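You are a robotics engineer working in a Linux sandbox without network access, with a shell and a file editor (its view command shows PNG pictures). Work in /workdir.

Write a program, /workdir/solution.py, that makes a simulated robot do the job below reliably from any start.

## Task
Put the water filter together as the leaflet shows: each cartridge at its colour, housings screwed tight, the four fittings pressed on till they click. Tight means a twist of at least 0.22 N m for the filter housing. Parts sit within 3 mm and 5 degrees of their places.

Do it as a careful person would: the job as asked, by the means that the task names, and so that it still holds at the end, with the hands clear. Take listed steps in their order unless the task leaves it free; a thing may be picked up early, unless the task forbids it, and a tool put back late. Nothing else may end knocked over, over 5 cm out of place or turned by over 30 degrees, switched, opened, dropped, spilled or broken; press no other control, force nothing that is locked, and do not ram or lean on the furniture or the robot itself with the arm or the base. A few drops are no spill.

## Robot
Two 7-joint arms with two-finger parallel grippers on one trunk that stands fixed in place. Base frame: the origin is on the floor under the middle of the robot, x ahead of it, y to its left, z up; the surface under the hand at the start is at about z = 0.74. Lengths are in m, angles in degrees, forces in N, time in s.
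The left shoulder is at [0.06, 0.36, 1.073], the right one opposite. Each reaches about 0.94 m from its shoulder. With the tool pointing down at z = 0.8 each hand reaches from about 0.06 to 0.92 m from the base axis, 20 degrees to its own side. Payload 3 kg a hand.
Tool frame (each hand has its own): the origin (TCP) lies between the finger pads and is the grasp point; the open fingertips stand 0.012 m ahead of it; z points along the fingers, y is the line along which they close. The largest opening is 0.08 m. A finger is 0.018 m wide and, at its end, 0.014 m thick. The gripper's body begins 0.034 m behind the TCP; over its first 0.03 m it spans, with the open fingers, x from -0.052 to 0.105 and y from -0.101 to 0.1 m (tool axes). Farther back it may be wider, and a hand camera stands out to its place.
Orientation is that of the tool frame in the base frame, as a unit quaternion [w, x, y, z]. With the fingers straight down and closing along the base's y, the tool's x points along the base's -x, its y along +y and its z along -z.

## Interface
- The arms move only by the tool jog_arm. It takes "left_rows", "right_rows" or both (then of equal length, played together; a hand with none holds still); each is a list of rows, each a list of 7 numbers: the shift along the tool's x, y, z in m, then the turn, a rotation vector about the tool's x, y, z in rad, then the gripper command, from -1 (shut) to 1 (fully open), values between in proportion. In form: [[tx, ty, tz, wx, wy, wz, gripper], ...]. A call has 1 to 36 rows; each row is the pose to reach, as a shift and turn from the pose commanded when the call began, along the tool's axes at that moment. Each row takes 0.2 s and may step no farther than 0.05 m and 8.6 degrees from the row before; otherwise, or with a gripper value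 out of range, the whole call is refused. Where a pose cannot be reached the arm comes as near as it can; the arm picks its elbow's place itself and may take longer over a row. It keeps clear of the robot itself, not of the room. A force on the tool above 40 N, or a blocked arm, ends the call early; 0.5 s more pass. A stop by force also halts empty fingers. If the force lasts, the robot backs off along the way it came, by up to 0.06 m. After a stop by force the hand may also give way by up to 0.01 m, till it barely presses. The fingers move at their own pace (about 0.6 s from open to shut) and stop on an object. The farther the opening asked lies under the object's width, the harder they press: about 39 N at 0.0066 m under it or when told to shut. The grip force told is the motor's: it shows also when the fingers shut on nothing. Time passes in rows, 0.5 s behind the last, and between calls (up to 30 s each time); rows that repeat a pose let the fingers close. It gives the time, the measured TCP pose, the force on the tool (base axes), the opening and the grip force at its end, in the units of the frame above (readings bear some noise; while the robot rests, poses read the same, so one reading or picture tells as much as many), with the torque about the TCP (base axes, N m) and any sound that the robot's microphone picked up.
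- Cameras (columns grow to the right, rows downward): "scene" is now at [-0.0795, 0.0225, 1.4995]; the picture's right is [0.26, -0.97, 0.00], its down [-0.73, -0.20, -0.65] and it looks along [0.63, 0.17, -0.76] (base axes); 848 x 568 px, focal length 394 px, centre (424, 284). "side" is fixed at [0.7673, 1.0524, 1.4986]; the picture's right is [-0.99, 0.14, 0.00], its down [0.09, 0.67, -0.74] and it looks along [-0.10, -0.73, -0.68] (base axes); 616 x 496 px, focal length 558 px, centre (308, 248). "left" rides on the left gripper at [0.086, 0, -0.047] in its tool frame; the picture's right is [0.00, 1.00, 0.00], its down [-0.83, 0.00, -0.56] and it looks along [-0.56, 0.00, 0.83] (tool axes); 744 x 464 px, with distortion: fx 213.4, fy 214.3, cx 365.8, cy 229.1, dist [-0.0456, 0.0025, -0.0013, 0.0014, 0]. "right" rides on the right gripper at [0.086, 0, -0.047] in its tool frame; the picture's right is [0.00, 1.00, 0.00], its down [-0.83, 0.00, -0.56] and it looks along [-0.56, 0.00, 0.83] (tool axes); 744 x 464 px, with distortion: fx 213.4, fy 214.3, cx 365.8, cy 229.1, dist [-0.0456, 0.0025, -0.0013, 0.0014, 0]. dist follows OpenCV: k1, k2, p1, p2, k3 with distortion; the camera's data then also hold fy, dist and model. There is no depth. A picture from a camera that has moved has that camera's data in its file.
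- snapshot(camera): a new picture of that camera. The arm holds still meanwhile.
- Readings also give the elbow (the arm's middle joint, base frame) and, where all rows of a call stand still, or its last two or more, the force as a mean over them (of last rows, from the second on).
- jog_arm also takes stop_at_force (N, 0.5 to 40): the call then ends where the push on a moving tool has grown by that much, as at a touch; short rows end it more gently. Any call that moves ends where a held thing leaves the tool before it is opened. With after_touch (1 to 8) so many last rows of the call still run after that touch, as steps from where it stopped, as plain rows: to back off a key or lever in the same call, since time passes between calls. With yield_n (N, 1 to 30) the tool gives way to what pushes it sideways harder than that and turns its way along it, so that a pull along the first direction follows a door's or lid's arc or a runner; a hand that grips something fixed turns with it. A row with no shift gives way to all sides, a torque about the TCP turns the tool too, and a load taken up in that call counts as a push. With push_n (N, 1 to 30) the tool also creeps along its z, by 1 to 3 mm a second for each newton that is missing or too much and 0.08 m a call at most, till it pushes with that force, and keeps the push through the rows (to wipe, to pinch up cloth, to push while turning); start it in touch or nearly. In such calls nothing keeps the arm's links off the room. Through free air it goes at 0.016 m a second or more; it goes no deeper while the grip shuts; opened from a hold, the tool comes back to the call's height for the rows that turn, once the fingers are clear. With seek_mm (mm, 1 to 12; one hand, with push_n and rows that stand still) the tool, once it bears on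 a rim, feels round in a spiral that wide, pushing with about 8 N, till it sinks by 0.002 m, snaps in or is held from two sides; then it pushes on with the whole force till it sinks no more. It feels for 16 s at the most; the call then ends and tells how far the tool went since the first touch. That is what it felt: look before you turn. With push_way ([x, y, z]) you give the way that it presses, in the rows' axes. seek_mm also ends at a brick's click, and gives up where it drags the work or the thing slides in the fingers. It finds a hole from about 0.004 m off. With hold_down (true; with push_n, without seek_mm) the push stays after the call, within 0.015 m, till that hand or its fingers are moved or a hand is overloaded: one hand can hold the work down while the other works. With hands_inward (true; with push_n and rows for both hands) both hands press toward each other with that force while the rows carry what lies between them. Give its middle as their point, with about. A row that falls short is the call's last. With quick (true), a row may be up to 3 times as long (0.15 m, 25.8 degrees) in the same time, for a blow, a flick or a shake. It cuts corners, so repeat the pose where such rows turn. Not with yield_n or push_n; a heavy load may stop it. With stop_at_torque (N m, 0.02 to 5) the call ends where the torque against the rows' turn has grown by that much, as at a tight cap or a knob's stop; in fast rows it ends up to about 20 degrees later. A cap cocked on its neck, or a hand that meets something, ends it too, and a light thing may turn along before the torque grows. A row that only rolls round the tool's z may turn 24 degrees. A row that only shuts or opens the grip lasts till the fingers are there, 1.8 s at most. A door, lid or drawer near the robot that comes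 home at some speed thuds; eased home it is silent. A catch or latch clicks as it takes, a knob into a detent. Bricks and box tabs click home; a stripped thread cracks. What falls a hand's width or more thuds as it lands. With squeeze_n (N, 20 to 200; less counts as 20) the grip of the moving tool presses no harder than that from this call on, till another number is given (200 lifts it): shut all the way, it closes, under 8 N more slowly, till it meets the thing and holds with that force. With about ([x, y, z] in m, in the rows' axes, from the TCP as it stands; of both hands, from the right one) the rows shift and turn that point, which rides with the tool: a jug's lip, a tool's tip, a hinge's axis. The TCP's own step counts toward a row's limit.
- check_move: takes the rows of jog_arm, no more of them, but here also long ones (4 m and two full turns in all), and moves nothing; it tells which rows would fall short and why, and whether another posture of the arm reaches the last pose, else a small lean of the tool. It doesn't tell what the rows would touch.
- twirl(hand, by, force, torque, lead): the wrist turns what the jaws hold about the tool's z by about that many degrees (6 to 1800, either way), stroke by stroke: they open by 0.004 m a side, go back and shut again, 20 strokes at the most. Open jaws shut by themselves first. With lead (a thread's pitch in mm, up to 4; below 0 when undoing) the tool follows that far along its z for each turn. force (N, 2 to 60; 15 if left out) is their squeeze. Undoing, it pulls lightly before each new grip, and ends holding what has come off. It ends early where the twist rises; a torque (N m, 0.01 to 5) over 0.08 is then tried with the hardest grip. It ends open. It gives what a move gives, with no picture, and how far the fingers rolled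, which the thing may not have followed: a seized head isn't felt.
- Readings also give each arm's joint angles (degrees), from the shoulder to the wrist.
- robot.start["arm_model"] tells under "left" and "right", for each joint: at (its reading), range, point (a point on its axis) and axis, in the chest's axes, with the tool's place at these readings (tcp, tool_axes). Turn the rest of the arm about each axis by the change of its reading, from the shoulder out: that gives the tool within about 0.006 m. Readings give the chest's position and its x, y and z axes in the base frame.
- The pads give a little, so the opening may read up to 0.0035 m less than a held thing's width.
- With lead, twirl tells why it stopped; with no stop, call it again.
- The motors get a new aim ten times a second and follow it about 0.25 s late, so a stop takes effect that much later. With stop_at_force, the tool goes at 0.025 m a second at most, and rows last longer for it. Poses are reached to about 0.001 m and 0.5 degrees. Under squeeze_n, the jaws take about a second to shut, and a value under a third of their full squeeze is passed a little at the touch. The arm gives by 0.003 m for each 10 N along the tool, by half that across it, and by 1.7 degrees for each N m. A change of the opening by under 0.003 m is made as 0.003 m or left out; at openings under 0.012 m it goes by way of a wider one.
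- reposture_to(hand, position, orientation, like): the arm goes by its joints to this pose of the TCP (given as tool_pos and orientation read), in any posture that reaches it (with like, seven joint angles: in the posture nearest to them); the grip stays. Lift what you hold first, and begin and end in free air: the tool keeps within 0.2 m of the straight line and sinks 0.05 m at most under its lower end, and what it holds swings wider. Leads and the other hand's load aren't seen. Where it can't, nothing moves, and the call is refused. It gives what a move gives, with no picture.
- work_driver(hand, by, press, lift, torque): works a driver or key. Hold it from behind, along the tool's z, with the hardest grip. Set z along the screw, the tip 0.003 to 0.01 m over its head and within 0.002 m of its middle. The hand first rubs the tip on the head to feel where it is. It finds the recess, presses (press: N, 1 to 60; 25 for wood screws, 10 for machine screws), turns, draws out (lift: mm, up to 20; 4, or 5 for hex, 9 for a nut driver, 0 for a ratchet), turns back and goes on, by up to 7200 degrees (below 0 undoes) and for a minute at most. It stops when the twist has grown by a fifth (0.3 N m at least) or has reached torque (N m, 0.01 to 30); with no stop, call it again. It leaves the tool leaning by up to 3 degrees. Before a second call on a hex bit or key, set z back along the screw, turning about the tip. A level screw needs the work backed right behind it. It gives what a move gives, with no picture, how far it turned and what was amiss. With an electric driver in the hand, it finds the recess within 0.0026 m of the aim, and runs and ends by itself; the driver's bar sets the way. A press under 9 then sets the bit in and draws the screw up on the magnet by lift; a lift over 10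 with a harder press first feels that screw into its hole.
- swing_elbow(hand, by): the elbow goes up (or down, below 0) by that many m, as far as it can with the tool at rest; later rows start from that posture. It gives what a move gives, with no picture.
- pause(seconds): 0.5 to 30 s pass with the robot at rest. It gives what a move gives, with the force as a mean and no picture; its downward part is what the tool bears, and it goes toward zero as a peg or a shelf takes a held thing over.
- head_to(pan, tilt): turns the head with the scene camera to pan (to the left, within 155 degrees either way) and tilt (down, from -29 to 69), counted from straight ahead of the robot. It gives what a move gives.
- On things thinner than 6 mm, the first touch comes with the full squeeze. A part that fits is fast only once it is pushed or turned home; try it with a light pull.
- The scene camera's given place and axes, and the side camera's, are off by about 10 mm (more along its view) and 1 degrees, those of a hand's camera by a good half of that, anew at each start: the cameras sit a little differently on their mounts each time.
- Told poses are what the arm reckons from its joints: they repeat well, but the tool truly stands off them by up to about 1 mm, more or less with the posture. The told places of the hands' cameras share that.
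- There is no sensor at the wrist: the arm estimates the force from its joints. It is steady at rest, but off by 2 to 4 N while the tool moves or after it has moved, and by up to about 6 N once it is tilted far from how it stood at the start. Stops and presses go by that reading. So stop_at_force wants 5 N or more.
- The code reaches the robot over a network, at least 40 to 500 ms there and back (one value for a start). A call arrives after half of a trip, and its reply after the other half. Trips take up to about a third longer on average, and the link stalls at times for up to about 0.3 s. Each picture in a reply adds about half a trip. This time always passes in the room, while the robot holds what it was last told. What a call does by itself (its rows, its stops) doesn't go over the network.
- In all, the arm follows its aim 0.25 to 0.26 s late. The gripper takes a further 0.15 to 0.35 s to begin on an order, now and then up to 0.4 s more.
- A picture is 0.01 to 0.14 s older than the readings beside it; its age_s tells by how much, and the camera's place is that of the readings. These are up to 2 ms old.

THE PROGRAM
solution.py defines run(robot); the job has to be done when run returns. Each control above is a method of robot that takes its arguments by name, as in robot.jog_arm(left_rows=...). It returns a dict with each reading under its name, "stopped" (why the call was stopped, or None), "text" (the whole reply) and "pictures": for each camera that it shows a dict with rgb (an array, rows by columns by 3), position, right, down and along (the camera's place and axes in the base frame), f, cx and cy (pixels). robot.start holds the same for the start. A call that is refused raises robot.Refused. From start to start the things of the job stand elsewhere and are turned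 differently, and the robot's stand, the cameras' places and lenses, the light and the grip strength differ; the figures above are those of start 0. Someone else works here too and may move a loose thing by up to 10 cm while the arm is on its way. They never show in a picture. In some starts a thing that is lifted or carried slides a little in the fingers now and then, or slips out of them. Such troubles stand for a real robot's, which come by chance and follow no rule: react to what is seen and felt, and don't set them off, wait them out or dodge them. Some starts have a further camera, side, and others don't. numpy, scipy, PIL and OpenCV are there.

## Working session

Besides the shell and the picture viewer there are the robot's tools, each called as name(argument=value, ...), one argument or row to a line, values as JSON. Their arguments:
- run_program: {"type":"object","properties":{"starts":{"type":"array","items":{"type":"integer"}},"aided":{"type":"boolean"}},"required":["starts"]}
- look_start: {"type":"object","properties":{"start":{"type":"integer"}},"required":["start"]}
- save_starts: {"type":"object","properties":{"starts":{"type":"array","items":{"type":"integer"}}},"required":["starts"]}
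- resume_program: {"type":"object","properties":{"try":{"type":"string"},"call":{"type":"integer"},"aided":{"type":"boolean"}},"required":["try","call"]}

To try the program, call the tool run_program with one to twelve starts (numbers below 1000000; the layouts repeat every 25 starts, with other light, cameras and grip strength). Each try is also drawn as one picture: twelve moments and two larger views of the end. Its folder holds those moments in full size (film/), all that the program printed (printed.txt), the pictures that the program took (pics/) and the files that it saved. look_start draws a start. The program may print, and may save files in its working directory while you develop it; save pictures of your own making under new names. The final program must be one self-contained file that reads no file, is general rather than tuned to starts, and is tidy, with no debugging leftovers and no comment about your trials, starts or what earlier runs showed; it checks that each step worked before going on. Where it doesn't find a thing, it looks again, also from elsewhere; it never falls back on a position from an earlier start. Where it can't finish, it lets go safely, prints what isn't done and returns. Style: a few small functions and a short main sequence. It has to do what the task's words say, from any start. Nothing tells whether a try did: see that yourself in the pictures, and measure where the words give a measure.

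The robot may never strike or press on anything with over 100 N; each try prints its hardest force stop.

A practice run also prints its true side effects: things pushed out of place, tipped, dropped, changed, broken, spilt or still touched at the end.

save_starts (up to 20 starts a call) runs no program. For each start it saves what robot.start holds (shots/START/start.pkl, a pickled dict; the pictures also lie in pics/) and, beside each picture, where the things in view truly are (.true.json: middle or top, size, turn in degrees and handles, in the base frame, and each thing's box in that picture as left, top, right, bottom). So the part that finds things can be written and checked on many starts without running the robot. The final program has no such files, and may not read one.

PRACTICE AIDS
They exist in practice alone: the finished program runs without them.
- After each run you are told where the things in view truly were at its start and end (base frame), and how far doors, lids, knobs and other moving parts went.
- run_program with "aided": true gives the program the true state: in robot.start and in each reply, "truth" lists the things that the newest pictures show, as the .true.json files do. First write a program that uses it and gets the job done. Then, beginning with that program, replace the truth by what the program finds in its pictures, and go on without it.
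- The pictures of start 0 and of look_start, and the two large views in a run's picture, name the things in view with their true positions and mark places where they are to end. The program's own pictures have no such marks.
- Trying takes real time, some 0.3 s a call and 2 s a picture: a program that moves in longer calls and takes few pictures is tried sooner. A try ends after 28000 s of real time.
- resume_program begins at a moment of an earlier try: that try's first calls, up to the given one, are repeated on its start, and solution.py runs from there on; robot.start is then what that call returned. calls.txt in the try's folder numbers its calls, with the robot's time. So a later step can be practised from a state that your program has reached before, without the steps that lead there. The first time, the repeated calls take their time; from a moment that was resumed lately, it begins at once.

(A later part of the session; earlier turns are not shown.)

```bash
cd /workdir && ls && wc -l src/* dev/* && cat src/a_arm.py
```

```text
dev
lf.sh
lg.sh
mk.sh
pics
runs
shots
solution.py
src
src_v1
src_v2
src_v3
src_v4
start0
tmp
   169 src/a_arm.py
   156 src/b2_parts.py
   252 src/b_vision.py
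   354 src/c_plan.py
   301 src/d_find.py
   362 src/e_steps.py
    16 dev/d1.py
    24 dev/drop.py
    13 dev/e1.py
    23 dev/e10.py
    14 dev/e11.py
    10 dev/e12.py
    20 dev/e13.py
    22 dev/e14.py
    11 dev/e15.py
    15 dev/e16.py
    35 dev/e2.py
    29 dev/e3.py
    14 dev/e4.py
    23 dev/e5.py
    16 dev/e6.py
    21 dev/e7.py
    21 dev/e8.py
    13 dev/e9.py
    24 dev/kin.py
    73 dev/lib0.py
   111 dev/log.py
     2 dev/state.py
    65 dev/vis0.py
    16 dev/x.py
    21 dev/x1.py
    15 dev/x2.py
    19 dev/x3.py
     7 dev/x4.py
    14 dev/x5.py
    16 dev/x6.py
     8 dev/x7.py
    19 dev/x_ring.py
  2344 total
"""Assembles the water filter with the left arm and its hand camera.

A pose is [x, y, z, azimuth, pitch]: the camera faces along the azimuth and the
fingers lean that way by the pitch, so the jaws always close level.
"""
import contextlib
import copy
import itertools
from dataclasses import dataclass

import cv2
import numpy as np
from scipy.linalg import block_diag
from scipy.ndimage import gaussian_filter1d
from scipy.spatial.transform import Rotation

UP = np.array([0.0, 0.0, 1.0])
EASY_POINT, EASY_JOINTS = [0.45, 0.45, 1.12], [0, 0, 0, 120, 0, 60, 0]


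class Trouble(Exception):
    """A step did not work."""


class NoRoom(Trouble):
    """No grip fits where a part is."""


class NotFound(Trouble):
    """A part was not seen from any side."""


# ---------------------------------------------------------------- the arm

def unit(vector):
    return vector / (np.linalg.norm(vector, axis=-1, keepdims=True) + 1e-12)


def turned(vector):
    return Rotation.from_rotvec(vector).as_matrix()


def heading(degrees):
    angle = np.radians(degrees)
    return np.stack([np.cos(angle), np.sin(angle), 0 * angle], -1)


def bearing(vector):
    return np.degrees(np.arctan2(vector[..., 1], vector[..., 0]))


def wrapped(degrees, middle=0):
    return (degrees - middle + 180) % 360 - 180 + middle


def tool_axes(pose):
    ahead, side, pitch = heading(pose[..., 3]), heading(pose[..., 3] + 90), np.radians(pose[..., 4:])
    along = ahead * np.sin(pitch) - UP * np.cos(pitch)
    return np.stack([np.cross(side, along), side, along], -1)


def pose_of(position, axes):
    azimuth = bearing(axes[..., 1]) - 90
    pitch = np.degrees(np.arctan2((axes[..., 2] * heading(azimuth)).sum(-1), -axes[..., 2, 2]))
    return np.concatenate([position, np.stack([azimuth, pitch], -1)], -1)


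def lifted(pose, height):
    return pose + np.array([0, 0, height, 0, 0])


class Arm:
    """One arm. Rows count from the commanded pose, so that is tracked as `aim`."""

    def __init__(self, robot, side):
        self.robot, self.side, self.clicked = robot, side, False
        self.shoulder = np.array([0.06, 0.36 if side == "left" else -0.36, 1.073])
        self.read(robot.start)
        self.aim, self.aim_axes, self.jaws = self.position, self.axes, 1.0

    def read(self, reply):
        w, x, y, z = reply[self.side + "_orientation"]
        self.axes = Rotation.from_quat([x, y, z, w]).as_matrix()
        self.position = np.array(reply[self.side + "_tool_pos"])
        self.width, self.joints = reply[self.side + "_gripper_width"], reply[self.side + "_joint angles"]
        self.stopped, self.short = reply.get("stopped") or "", "out of reach" in reply.get("text", "")
        for line in reply.get("text", "").splitlines():
            if line.startswith("heard") and ("snap" in line or "pop" in line):
                self.clicked = line.rfind("snap") > line.rfind("pop")

    def unwound(self, pose):
        """The same pose, with the azimuth counted in the wrist's range."""
        middle = bearing(pose[:3] - self.shoulder) - 45
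        return np.array([*pose[:3], wrapped(pose[3], middle), pose[4]])

    @property
    def pose(self):
        return self.unwound(pose_of(self.aim, self.aim_axes))

    def row(self, pose):
        turn = Rotation.from_matrix(self.aim_axes.T @ tool_axes(pose)).as_rotvec()
        return [*map(float, (pose[:3] - self.aim) @ self.aim_axes), *map(float, turn), self.jaws]

    def play(self, poses, **options):
        """One call. The aim then follows the reading, by half where they nearly agree."""
        rows = {self.side + "_rows": [self.row(pose) for pose in poses]}
        try:
            self.read(self.robot.jog_arm(**rows, **options))
        except self.robot.Refused as refusal:
            raise Trouble(refusal) from None
        goal, axes = poses[-1][:3], tool_axes(poses[-1])
        miss, tilt = self.position - goal, Rotation.from_matrix(self.axes @ axes.T).as_rotvec()
        self.short &= bool(np.linalg.norm(miss) > 0.004 or np.linalg.norm(tilt) > 0.05)
        share = 1.0 if self.short or self.stopped or np.linalg.norm(miss) > 0.0012 else 0.5
        if self.stopped and "stop_at_force" in options and np.linalg.norm(miss[:2]) < 0.004:
            miss, tilt = miss * UP, 0 * tilt  # a descent that ends at a touch stays aimed along its line
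        self.aim, self.aim_axes = goal + share * miss, turned(share * tilt) @ axes

    def move(self, *goals, speed=0.18, spin=38, **options):
        """Goes through poses in straight lines; False if it was stopped or fell short."""
        way = np.array([self.pose, *map(self.unwound, goals)])
        steps = np.abs(np.diff(way, axis=0))
        times = np.cumsum([0, *np.maximum(np.linalg.norm(steps[:, :3], axis=1) / speed, steps[:, 3:].sum(1) / spin)])
        ticks = np.linspace(0, times[-1], int(times[-1] / 0.2) + 2)[1:]
        poses = [*np.transpose([np.interp(ticks, times, column) for column in way.T]), way[-1]]
        while poses:
            count = 20 if len(poses) > 22 else 22
            self.play(poses[:count], **options)
            if self.stopped or self.short:
                return False
            poses = poses[count:]
        return True

    def go(self, *goals, roughly=False, **options):
        if not self.move(*goals, **options) and (self.stopped or not roughly):
            raise Trouble(self.stopped or "it is out of reach")

    def untwist(self):
        """Brings joints that have wound up back to an easy posture, high over the table."""
        self.go(np.r_[self.aim[:2], 1.08, self.pose[3:]], roughly=True)
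        self.go(np.r_[EASY_POINT, self.pose[3:]], roughly=True)
        with contextlib.suppress(self.robot.Refused):
            self.read(self.robot.reposture_to(hand=self.side, position=EASY_POINT, orientation=[0, 0, 1, 0], like=EASY_JOINTS))
            self.aim, self.aim_axes = self.position, self.axes

    def grip(self, width, **options):
        self.jaws = float(np.clip(width / 0.04 - 1, -1, 1))
        self.play([self.pose], **options)
        return self.width


def box_points(*spans):
    """Points on the faces of a box, at most 12 mm apart."""
    points = np.array(list(itertools.product(*[np.linspace(a, b, int(abs(b - a) / 0.012) + 2) for a, b in spans])))
    return points[((points == points.min(0)) | (points == points.max(0))).any(1)]


def finger_points(width):
    half = np.vstack([box_points((-0.009, 0.009), (width / 2, width / 2 + 0.014), (-0.01, 0.012)),
                      box_points((-0.01, 0.01), (width / 2 + 0.015, width / 2 + 0.026), (-0.034, -0.02))])
    return np.vstack([half, half * [1, -1, 1]])


BODY = np.vstack([box_points((-0.021, 0.021), (-0.101, 0.101), (-0.07, -0.034)),
                  box_points((-0.03, 0.03), (-0.101, 0.101), (-0.11, -0.10)),
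                  box_points((-0.052, -0.025), (-0.017, 0.017), (-0.08, -0.043)),
                  box_points((0.072, 0.107), (-0.015, 0.015), (-0.08, -0.04)),
                  box_points((0.02, 0.08), (-0.015, 0.015), (-0.07, -0.06))])
```

```bash
cd /workdir && cat src/b_vision.py src/b2_parts.py
```

```text
# ---------------------------------------------------------------- seeing

# Hues as log(R/G), log(G/B) after white balance.
HUES = {"yellow": (0.15, 1.13), "green": (-0.8, 0.57), "orange": (0.68, 1.1), "red": (1.4, 0.08),
        "rubber": (1.05, 0.3), "blue": (-0.68, -0.68)}
PAINTS = list(HUES) + ["black", "white", "dark", "steel"]
STEEL = PAINTS.index("steel")


def paint_maps(rgb):
    """How likely each pixel is to have each paint."""
    def hues(image):
        return -np.diff(np.log(image + 0.04), axis=-1)

    sample = rgb[::4, ::4].reshape(-1, 3)
    sample = sample[np.linalg.norm(hues(sample / 255) - 0.05, axis=-1) < 0.2]
    white = np.median(sample[sample[:, 1] >= np.percentile(sample[:, 1], 75)], 0)
    hue, light = hues(rgb / white), (rgb / white).max(-1)
    maps = {"steel": np.exp(-(hue ** 2).sum(-1) / 0.2)}
    for name, centre in HUES.items():
        centre = np.float32(centre)
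        deeper = np.maximum(hue @ centre / (centre @ centre), 1)
        maps[name] = np.exp(-((hue / deeper[..., None] - centre) ** 2).sum(-1) / 0.2)
    maps["black"] = np.clip((0.5 - light) / 0.25, 0, 1) * maps["steel"]
    maps["dark"] = np.clip(1.5 - 2 * light / (cv2.dilate(light, np.ones((15, 15))) + 0.01), 0, 1)
    maps["white"] = np.clip((light - 0.25) / 0.35, 0, 1) * maps["steel"] ** 2
    return np.stack([maps[name] for name in PAINTS]).astype(np.float32)


def streak_map(rgb):
    """The way that the brightness changes at each pixel, as a complex number of twice its angle."""
    down, right = np.gradient(np.log(rgb + 10), axis=(0, 1))
    slope = right + 1j * down
    return (slope ** 2).sum(-1) / ((np.abs(slope) ** 2).sum(-1) + 0.006)


class View:
    """A picture of the hand camera. `mount` is how far the camera stands off its told place."""

    def __init__(self, picture, arm, mount):
        self.rgb, self.mount = picture["rgb"].astype(np.float32), mount
        self.told = np.array(picture["position"])
        self.told_axes = Rotation.from_matrix(np.c_[picture["right"], picture["down"], picture["along"]]).as_matrix()
        self.focal, self.centre = np.array([picture["f"], picture["fy"]]), np.array([picture["cx"], picture["cy"]])
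        self.lens = picture["dist"]
        smooth = cv2.GaussianBlur(self.rgb, (0, 0), 0.7)
        self.paints, self.streaks = paint_maps(smooth), streak_map(smooth)
        self.free = np.pad(np.ones(np.array(smooth.shape[:2]) - 4, np.float32), 2)
        self.fingers = np.split(arm.position + finger_points(arm.width) @ arm.axes.T, 2)
        self.free = self.without([arm.position + BODY[BODY[:, 0] < 0.025] @ arm.axes.T]).free

    def without(self, clouds):
        """The same picture, less what these clouds of points cover."""
        view = copy.copy(self)
        view.free = self.free.copy()
        for points in clouds:
            if ((points - self.eye) @ self.told_axes[:, 2]).min() > 0:
                cv2.fillConvexPoly(view.free, cv2.convexHull(self.pixels(points).astype(np.int32)), 0)
        return view

    @property
    def eye(self):
        return self.told + self.told_axes @ self.mount[:3]

    def pixels(self, points):
        seen = (points - self.eye) @ (self.told_axes @ turned(self.mount[3:]))
        x, y = np.moveaxis(seen[..., :2] / np.maximum(seen[..., 2:], 1e-3), -1, 0)
        k1, k2, p1, p2, k3 = self.lens
        r2 = np.minimum(x * x + y * y, 5)
        gain = 1 + r2 * (k1 + r2 * (k2 + r2 * k3))
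        return np.stack([x * gain + 2 * p1 * x * y + p2 * (r2 + 2 * x * x),
                         y * gain + 2 * p2 * x * y + p1 * (r2 + 2 * y * y)], -1) * self.focal + self.centre

    def index(self, pixels):
        return tuple(np.clip(np.rint(pixels[..., k]), 0, self.free.shape[1 - k] - 1).astype(int) for k in (1, 0))

    def shows(self, paint, points):
        """How likely it is that these points have a paint."""
        pixels = self.index(self.pixels(points))
        return self.paints[PAINTS.index(paint)][pixels] * self.free[pixels]

    def normals(self, edges):
        """The middle of each edge in the picture, and the way to its inside."""
        ends = self.pixels(edges)
        return ends.mean(-2), unit(ends[..., 1, :] - ends[..., 0, :])[..., ::-1] * [1, -1]

    def contrast(self, edges, paints, depth):
        """For each edge, how much more its inside has its paint than its outside; and whether it is in view."""
        middle, inward = self.normals(edges)
        reach = np.maximum(depth * self.focal[0] / np.linalg.norm(edges[..., 0, :] - self.eye, axis=-1), 1.5)
        inside, outside = (self.index(middle + sign * inward * reach[..., None]) for sign in (1, -1))
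        contrast = self.paints[(paints, *inside)] - self.paints[(paints, *outside)]
        if (paints == STEEL).any():  # it mirrors its surroundings, so its streaks tell more than its colour
            contrast = 0.4 * contrast + 0.6 * (self.streaks[self.index(middle)] * (inward @ [1, -1j]) ** 2).real
        seen = self.free[inside] * self.free[outside]
        return seen * contrast, seen

    def trace(self, edges, paints, window):
        """Finds each edge within so many pixels, to a fraction of a pixel."""
        middle, inward = self.normals(edges)
        steps = np.arange(-window - 2, window + 2.1, 0.5)
        line = (middle[:, None] + inward[:, None] * steps[:, None]).astype(np.float32)
        colours = cv2.remap(self.rgb, line[..., 0], line[..., 1], cv2.INTER_CUBIC)
        slope = gaussian_filter1d(np.linalg.norm(colours[:, 5:-3] - colours[:, 3:-5], axis=-1), 1, axis=1)
        paint, free = self.paints[(paints[:, None], *self.index(line))], self.free[self.index(line)]
        gain = (paint[:, 8:] - paint[:, :-8] + 0.3 * (paints[:, None] == STEEL)) * free[:, 8:] * free[:, :-8]
        each = np.arange(len(line))
        best = np.clip((slope * (gain > 0.2)).argmax(1), 1, slope.shape[1] - 2)
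        before, peak, after = (slope[each, best + k] for k in (-1, 0, 1))
        shift = steps[best + 4] + 0.25 * (before - after) / np.minimum(before - 2 * peak + after, -1e-6)
        found = (gain[each, best] > 0.2) & (peak > 4) & (peak >= before) & (peak >= after)
        return middle + inward * shift[:, None], inward * found[:, None]


class Shape:
    """Cylinders (paint, one end, other end, radius) and flat marks (paint, line anticlockwise round it)."""

    def __init__(self, cylinders, marks=()):
        self.cylinders = cylinders
        paints, starts, ends, radii = zip(*cylinders)
        self.paints = np.array([PAINTS.index(paint) if paint else -1 for paint in paints])
        self.starts, self.radii, spans = np.array(starts, float), np.array(radii), np.subtract(ends, starts)
        self.ways, self.lengths = unit(spans), np.linalg.norm(spans, axis=1)
        rims, cores = [], []
        for start, span, way, radius in zip(self.starts, spans, self.ways, radii):
            across, count = unit(np.cross(way, [0.3, 1, 0.1])), int(np.clip(radius / 0.0005, 8, 40))
            spokes = turned(np.arange(count)[:, None] * way * 2 * np.pi / count) @ across
            rims += [np.c_[end + radius * spokes, np.cross(way, spokes)] for end in (start, start + span)]
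            count = int(np.clip(span @ way / 0.003, 1, 20))
            cores += [[*(start + span * (k + 0.5) / count), *way, radius] for k in range(count)]
        self.rims, self.cores = np.vstack(rims), np.array(cores)
        self.marks = [(edge, PAINTS.index(paint)) for paint, line in marks for edge in zip(line, line[1:])]

    def paint_at(self, eye, points):
        """The paint that the ray from the eye through each point meets first."""
        rays, offsets = (points - eye)[:, None], eye - self.starts
        climb, level = (rays * self.ways).sum(-1) + 1e-12, (offsets * self.ways).sum(-1)
        rays, offsets = rays - climb[..., None] * self.ways, offsets - level[:, None] * self.ways
        a, b = (rays ** 2).sum(-1) + 1e-12, (rays * offsets).sum(-1)
        root = np.sqrt(np.maximum(b * b - a * ((offsets ** 2).sum(-1) - self.radii ** 2), 0))
        caps = np.array([-level / climb, (self.lengths - level) / climb])
        enter, leave = np.maximum((-b - root) / a, caps.min(0)), np.minimum((root - b) / a, caps.max(0))
        enter[enter >= leave] = np.inf
        return np.where(np.isfinite(enter).any(1), self.paints[enter.argmin(1)], -1)

    def outline(self, eye):
        """Seen from a point of its own frame: short edges that run anticlockwise round a paint, and that paint."""
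        core, way, radius = self.cores[:, :3], self.cores[:, 3:6], self.cores[:, 6:]
        side = np.cross(core - eye, way)
        sine = np.minimum(radius / (np.linalg.norm(side, axis=1, keepdims=True) + 1e-9), 1)
        near, wide = core + radius * sine * np.cross(unit(side), way), radius * unit(side) * np.sqrt(1 - sine ** 2)
        points, ways = np.hsplit(np.vstack([self.rims, np.c_[near + wide, way], np.c_[near - wide, way]]), 2)
        inward = np.cross(ways, unit(points - eye))
        left, right = (self.paint_at(eye, points + sign * 0.0002 * unit(inward)) for sign in (1, -1))
        keep = np.tile((left != right) & (np.linalg.norm(inward, axis=1) > 0.2), 2) & (np.r_[left, right] >= 0)
        edges = points[:, None] + ways[:, None] * [[-0.0005], [0.0005]]
        edges, paints = zip(*zip(np.r_[edges, edges[:, ::-1]][keep], np.r_[left, right][keep]), *self.marks)
        return np.array(edges), np.array(paints)


def place_axes(place):
    """A place is [x, y, z, yaw, tilt x, tilt y]: the thing is turned about its own axis, then tipped."""
    return turned(np.radians(place[..., [4, 5, 3]] * [1, 1, 0])) @ turned(UP * np.radians(place[..., 3:4]))


def placed(points, place):
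    """From a thing's frame to the robot's."""
    return place[:3] + points @ place_axes(place).T


def tilt_of(place):
    return np.hypot(*place[4:])


def upright(place):
    return tilt_of(place) < 15


def support(views, shape, places, depth=0.0012, every=1, least_seen=0.6):
    """How well the pictures bear out a thing at each of these places, from 0 to about 0.8."""
    places = np.atleast_2d(places)
    axes, sums = place_axes(places), np.zeros((2, len(places)))
    for view in views:
        eyes = np.einsum("ni,nij->nj", view.eye - places[:, :3], axes)
        sides = np.rint(unit(eyes) * 4) @ [1, 10, 100]
        for side in np.unique(sides):
            same = np.flatnonzero(sides == side)
            edges, paints = shape.outline(eyes[same].mean(0))
            for some in np.array_split(same, len(same) // 2000 + 1):
                moved = places[some, None, None, :3] + edges[::every] @ axes[some, None].swapaxes(-1, -2)
                sums[:, some] += np.mean(view.contrast(moved, paints[::every], depth), -1)
    return sums[0] / np.maximum(sums[1], least_seen)


def refine(views, shape, place, freedom, windows=(5, 3, 2, 1.5), mount_spread=np.zeros(6)):
    """Fits a place to the edges in the pictures; with mount_spread, the camera's mount as well.

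    `freedom` is how far off each number of the place may be, or rows of changes that are as likely.
    """
    mount = views[0].mount
    values = np.r_[place, mount]
    steps = block_diag(np.diag(freedom) if np.ndim(freedom) == 1 else freedom, np.diag(mount_spread))
    steps = steps[steps.any(1)]
    offset = np.r_[np.zeros(6), mount] @ np.linalg.pinv(steps)

    def misses(values):
        mount[:] = values[6:]
        return np.concatenate([((view.pixels(placed(own, values[:6])).mean(1) - found) * inward).sum(1)
                               for view, own, (found, inward) in traced])

    for window in windows:
        traced = []
        for view in views:
            own, paints = shape.outline((view.eye - values[:3]) @ place_axes(values))
            traced.append((view, own, view.trace(placed(own, values[:6]), paints, window)))
        miss, change = misses(values), np.zeros(len(steps))
        slopes = np.array([(misses(values + 0.01 * step) - miss) / 0.01 for step in steps])
        for scale in np.linspace(window, max(0.4, window / 4), 6):
            weighted = slopes / (1 + ((miss + change @ slopes) / scale) ** 2)
            change = -np.linalg.solve(weighted @ slopes.T + np.eye(len(steps)), weighted @ miss + offset)
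        values, offset = values + change @ steps, offset + change
        mount[:] = values[6:]
    return values[:6]


def grid(middle, reach, step):
    steps = np.arange(-reach, reach + 1e-6, step)
    return middle[:2] + np.stack(np.meshgrid(steps, steps), -1).reshape(-1, 2)


def search(views, kind, spots, postures):
    """Tries a thing in these postures at these spots; yields the best places."""
    spots, places = np.pad(spots, ((0, 0), (0, 4))), [np.zeros((0, 6))]
    for view in views:
        close, found = spots[np.linalg.norm(spots[:, :2] - view.eye[:2], axis=1) < 0.5], []
        for posture, axes in zip(postures, place_axes(postures)):
            near = close + posture
            for paint, point in kind.marks:
                near = near[view.shows(paint, near[:, :3] + axes @ point) > 0.3]
            found.append(near[::len(near) * len(postures) // 400000 + 1])
        found = np.vstack(found)
        if len(found):
            places.append(found[np.argsort(-support([view], kind.shape, found, kind.grain, 7))[:600]])
    places = np.unique(np.vstack(places), axis=0)
    scores = support(views, kind.shape, places, kind.grain, 2, 0.8) if len(places) else []
    while len(places) and scores.max() > 0.08:
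        best = places[scores.argmax()]
        yield best
        apart = np.linalg.norm(places[:, :2] - best[:2], axis=1) > 0.016
        places, scores = places[apart], scores[apart]



# ---------------------------------------------------------------- the parts

def stack(*layers, at=(0, 0)):
    return [(paint, [*at, low], [*at, high], radius) for paint, low, high, radius in layers]


def pipe(paint, line, radius):
    return [(paint, start, end, radius) for start, end in zip(line, line[1:])]


def circle(x, y, z, radius, span=180):
    return [x, y, z] + radius * heading(np.linspace(-span, span, 21 if span == 180 else 13))


def rectangle(paint, x, y, z, half_x, half_y):
    corners = [x, y, z] + np.array([[1, 1, 0], [-1, 1, 0], [-1, -1, 0], [1, -1, 0]]) * [half_x, half_y, 0]
    return [(paint, np.linspace(a, b, int(np.clip(np.linalg.norm(b - a) / 0.004, 5, 14)))[1:-1])
            for a, b in zip(corners, np.roll(corners, -1, 0))]


def grips(pitches, turns, point, width, roll=0, cost=0):
    """Ways to take a part: azimuth from its x axis, pitch, the TCP in its frame, its width there, roll, cost."""
    return [(turn, pitch, *point, width, roll, cost) for turn in turns for pitch in pitches]


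def side_grips(slopes, turns, heights, width, shy=0.008, offset=0):
    """Ways to take a lying part, shy of its axis so that the fingertips clear the table or, at need, a board."""
    ways, steep = [], np.array([70, 90, 110])
    for turn, height, (extra, cost) in itertools.product(turns, heights, [(0, 3), (0.004, 6)]):
        point = [offset, 0, height] - (shy + extra) * heading(turn)
        ways += grips([*slopes, *steep], [turn], point, width, cost=cost) + grips(-steep, [turn + 180], point, width, cost=cost)
    return ways


def end_grips(turns, length):
    """Ways to take a short lying part by its two ends."""
    return [way for turn in turns for roll in (90, -90)
            for way in grips([90], [turn], length / 2 * UP - 0.008 * heading(turn), length, roll, 6)]


@dataclass(eq=False)
class Kind:
    name: str
    shape: Shape
    marks: list  # (paint, point) that a search starts from
    least: float  # support that counts as seen
    rest: float  # height of its frame over the table as it is laid out
    posts: list  # (x, radius, top) of upright cylinders that cover it
    grips: list = None
    side_grips: list = ()
    play: float = 0.014  # how much wider than the part the jaws open to take it
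    entry: float = 0.014  # how far above its seat it begins to engage
    keyed: bool = False  # whether its yaw matters
    grain: float = 0.002  # the step of a search
    stemmed: bool = False  # whether it stands in a holder
    lean: float = 0  # how far it then tips towards its x
    glints: list = ()  # marks that show while it is in the hand
    slides: tuple = (0.002, 0.0007, 0.006, 8, 0)  # usual shift (ahead, sideways, up), pitch and roll in the jaws

    @property
    def all_grips(self):
        return np.array([*self.grips, *self.side_grips])

    def shape_at(self, place):
        hidden = self.stemmed and upright(place)
        return Shape(stack((None, 0, 0.0138, 0.0105)) + self.shape.cylinders[1:]) if hidden else self.shape

    def standing(self, point, yaws=(0,)):
        return np.array([[*point[:3], yaw, *self.lean * heading(yaw + 90)[:2]] for yaw in yaws])

    def spun(self, place, turn):
        """The place after a turn about its own axis or, if it leans in a holder, about the upright."""
        if self.lean and upright(place):
            return self.standing(place, [place[3] + turn])[0]
        return place + [0, 0, 0, turn, 0, 0]

    def resting(self, levels, tilts, step=6):
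        """Its places when tipped by these angles, with its middle over the origin and its lowest point at a level."""
        places = [np.r_[0, 0, 0, way + turn, tilt * heading(way + 90)[:2]] for tilt in tilts
                  for way in (range(0, 360, step) if tilt or self.keyed else [0])
                  for turn in ((90, -90) if tilt and self.keyed else [0])]
        return np.array([place - [*cloud.mean(0)[:2], cloud[:, 2].min() - level, 0, 0, 0]
                         for place, cloud in zip(places, map(self.cloud, places)) for level in levels])

    def cloud(self, place):
        return placed(self.shape.rims[::2, :3], place)


# The base's frame: origin on its top at the middle collar, x to the inlet end, y to the labels.
COLLARS = {"green": -0.088, "yellow": 0.088, "black": 0.0}
DRAIN, INLET, TAP, OUTLET = (0.158, 0.0237), (0.158, -0.0223), (-0.162, 0.0238), (-0.162, -0.022)
CORNERS = np.array([[x, y, 0] for x in (-0.174, 0.166) for y in (-0.034, 0.034)])
LEANS = range(-50, 56, 5)
SINKS = (0, 0, 0.006, 0, 0)  # of a small fitting in the jaws, pictures tell the height alone
SLOPES = range(35, 51, 5)
BEND = 0.0132 * heading(np.linspace(180, 90, 4))[:, [0, 2, 1]]
ARCH = np.vstack([[0, 0, 0.036], [0.0132, 0, 0.0876] + BEND, [0.0246, 0, 0.0876] + BEND[::-1] * [-1, 1, 1],
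                  [0.0378, 0, 0.0803]])

BASE = Kind("base", Shape(
    stack(("red", 0, 0.0127, 0.0101), (None, 0, 0.0128, 0.0049), at=DRAIN)
    + stack(("blue", 0, 0.0127, 0.0101), (None, 0, 0.0128, 0.0049), at=INLET),
    [("orange", circle(*TAP, 0, 0.0107)), ("black", circle(*OUTLET, 0.0128, 0.005)),
     *rectangle("white", -0.004, 0.0004, -0.0015, 0.184, 0.0477),
     *[side for paint, x in COLLARS.items() for side in rectangle(paint, x, 0.0378, 0, 0.0239, 0.0049)]]),
    [(paint, [x, 0.0378, 0]) for paint, x in COLLARS.items()], 0.17, 0.034,
    [(x, 0.05, 0) for x in np.linspace(-0.14, 0.132, 9)], keyed=True, grain=0.003)
SEAL = Kind("seal", Shape(pipe("rubber", 0.0262 * heading(np.linspace(0, 360, 31)), 0.0023)),
            [("rubber", [0.0262, 0, 0]), ("rubber", [-0.013, 0.0227, 0])], 0.25, 0.0183, [(0, 0.0285, 0.0023)],
            grips([0], [0], (0, 0.0253, 0.0113), 0.0046)
            + [way for lean in (-45, -30, -15, 15, 30, 45) for side in (0.0253, -0.0253)
               for way in grips([lean], [0], 0.008 * heading(90 + lean)[[0, 2, 1]] + [0, side, 0], 0.0046)],
            play=0.0085, entry=0.0148, slides=(0.002, 0.0007, 0.0012, 8, 8))
CARTRIDGES = {paint: Kind(
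    paint + " cartridge", Shape(stack(("white", 0.0008, 0.008, 0.019), (paint, 0.008, 0.082, 0.0185),
                                      ("white", 0.082, 0.0892, 0.019), ("black", 0.0007, 0.0893, 0.0042))),
    [(paint, [0, 0, 0.016]), (paint, [0, 0, 0.028])], 0.22, 0, [(0, 0.019, 0.09)],
    grips(range(-20, 21, 5), [0], (0, 0, 0.074), 0.0376) + grips(range(25, 51, 5), [0], (0, 0, 0.08), 0.0376)
    + grips([50], [0], (-0.005, 0, 0.083), 0.0376),
    side_grips([], [0], [0.025, 0.045, 0.065], 0.0376, 0.007), play=0.016, entry=0.016) for paint in COLLARS}
HOUSING = Kind("housing", Shape(stack(("blue", 0.0013, 0.0132, 0.0285), (None, 0.0132, 0.0882, 0.0271),
                                      ("blue", 0.0882, 0.0906, 0.0274), ("blue", 0.0906, 0.1071, 0.0169))),
               [("blue", [0, y, 0.103]) for y in (-0.008, 0.008)], 0.15, 0, [(0, 0.0285, 0.096), (0, 0.018, 0.108)],
               grips([0], [0], (0, 0, 0.079), 0.0543) + grips(range(10, 51, 5), [0], (0, 0, 0.083), 0.0543),
               side_grips([], [0], [0.03, 0.05, 0.07], 0.0543, 0.004), play=0.02, entry=0.087, grain=0.0025)
STOPPER = Kind("stopper", Shape(stack(("red", 0.0008, 0.014, 0.0047), ("red", 0.014, 0.0264, 0.0086))),
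               [("red", [0, 0, 0.02])], 0.3, 0.0085, [(0, 0.0086, 0.027)],
               grips(LEANS, [0], (0, 0, 0.0305), 0.0165), side_grips(SLOPES, [0], [0.026], 0.0165) + end_grips([0], 0.027),
               stemmed=True, slides=SINKS)
ELBOW = Kind("elbow", Shape(stack(("blue", 0.0005, 0.014, 0.0047), ("blue", 0.014, 0.0332, 0.009),
                                  ("blue", 0.0332, 0.036, 0.0061)) + pipe("blue", [[0, 0, 0.026], [0.0195, 0, 0.026]], 0.0064)),
             [("blue", [0, 0, 0.026]), ("blue", [0.015, 0, 0.026])], 0.17, 0.008, [(0, 0.009, 0.036), (0.013, 0.007, 0.033)],
             grips(LEANS, [90, -90], (0.0055, 0, 0.031), 0.0281) + grips(LEANS, [0, 180], (0.002, 0, 0.031), 0.0175),
             side_grips(SLOPES, [90, -90], [0.03], 0.0281, offset=0.0055) + end_grips([60, 90, 120, -60, -90, -120], 0.036),
             keyed=True, stemmed=True, slides=SINKS)
KNOB = Kind("knob", Shape(stack(("orange", 0.0003, 0.0177, 0.0123), ("orange", 0.0177, 0.0188, 0.011))),
            [("orange", [0, 0, 0.012])], 0.3, 0.0085, [(0, 0.0123, 0.019)],
            grips(range(-30, 31, 5), [0], (0, 0, 0.018), 0.024), side_grips(SLOPES, [0], [0.017], 0.024, 0.005) + end_grips([0], 0.019),
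            slides=SINKS)
SPOUT = Kind("spout", Shape(stack(("steel", 0.001, 0.0143, 0.0045), ("steel", 0.0143, 0.035, 0.009)) + pipe("steel", ARCH, 0.0051)),
             [("steel", point) for point in ARCH[[0, 1, 4, 8]]], 0.14, 0.008,
             [(x, 0.0075, 0.108) for x in (0, 0.013, 0.026, 0.039)],
             grips(LEANS, [0, 180], (0.014, 0, 0.098), 0.0101), side_grips(SLOPES, [90, -90], [0.058], 0.0101),
             play=0.036, keyed=True, stemmed=True, lean=5,
             glints=[("white", circle(0, 0, 0.0336, 0.009, 40)), ("white", circle(0, 0, 0.036, 0.0068, -40))])
FITTINGS = {KNOB: -0.0775, STOPPER: -0.0275, ELBOW: 0.0275, SPOUT: 0.0875}  # where they stand along their board
BOARD = Kind("board", Shape([hole for x in (-0.0275, 0.0275) for hole in stack(("dark", 0.0139, 0.014, 0.005), at=(x, 0))]),
             [("dark", [x, 0, 0.014]) for x in (-0.0275, 0.0275)], 0.5, 0.008, [], keyed=True)

# The leaflet's steps: each part with its seat [x, y, z, yaw] in the base's frame.
LEAFLET = [[(SEAL, [x, 0, 0.002, 0]) for x in COLLARS.values()],
           [(CARTRIDGES[paint], [x, 0, 0, 0]) for paint, x in COLLARS.items()],
           [(HOUSING, [x, 0, 0.004, 0]) for x in COLLARS.values()],
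           [(STOPPER, [*DRAIN, 0, 0])], [(ELBOW, [*INLET, 0, 90])], [(KNOB, [*TAP, 0, 0])], [(SPOUT, [*OUTLET, 0, 90])]]
```

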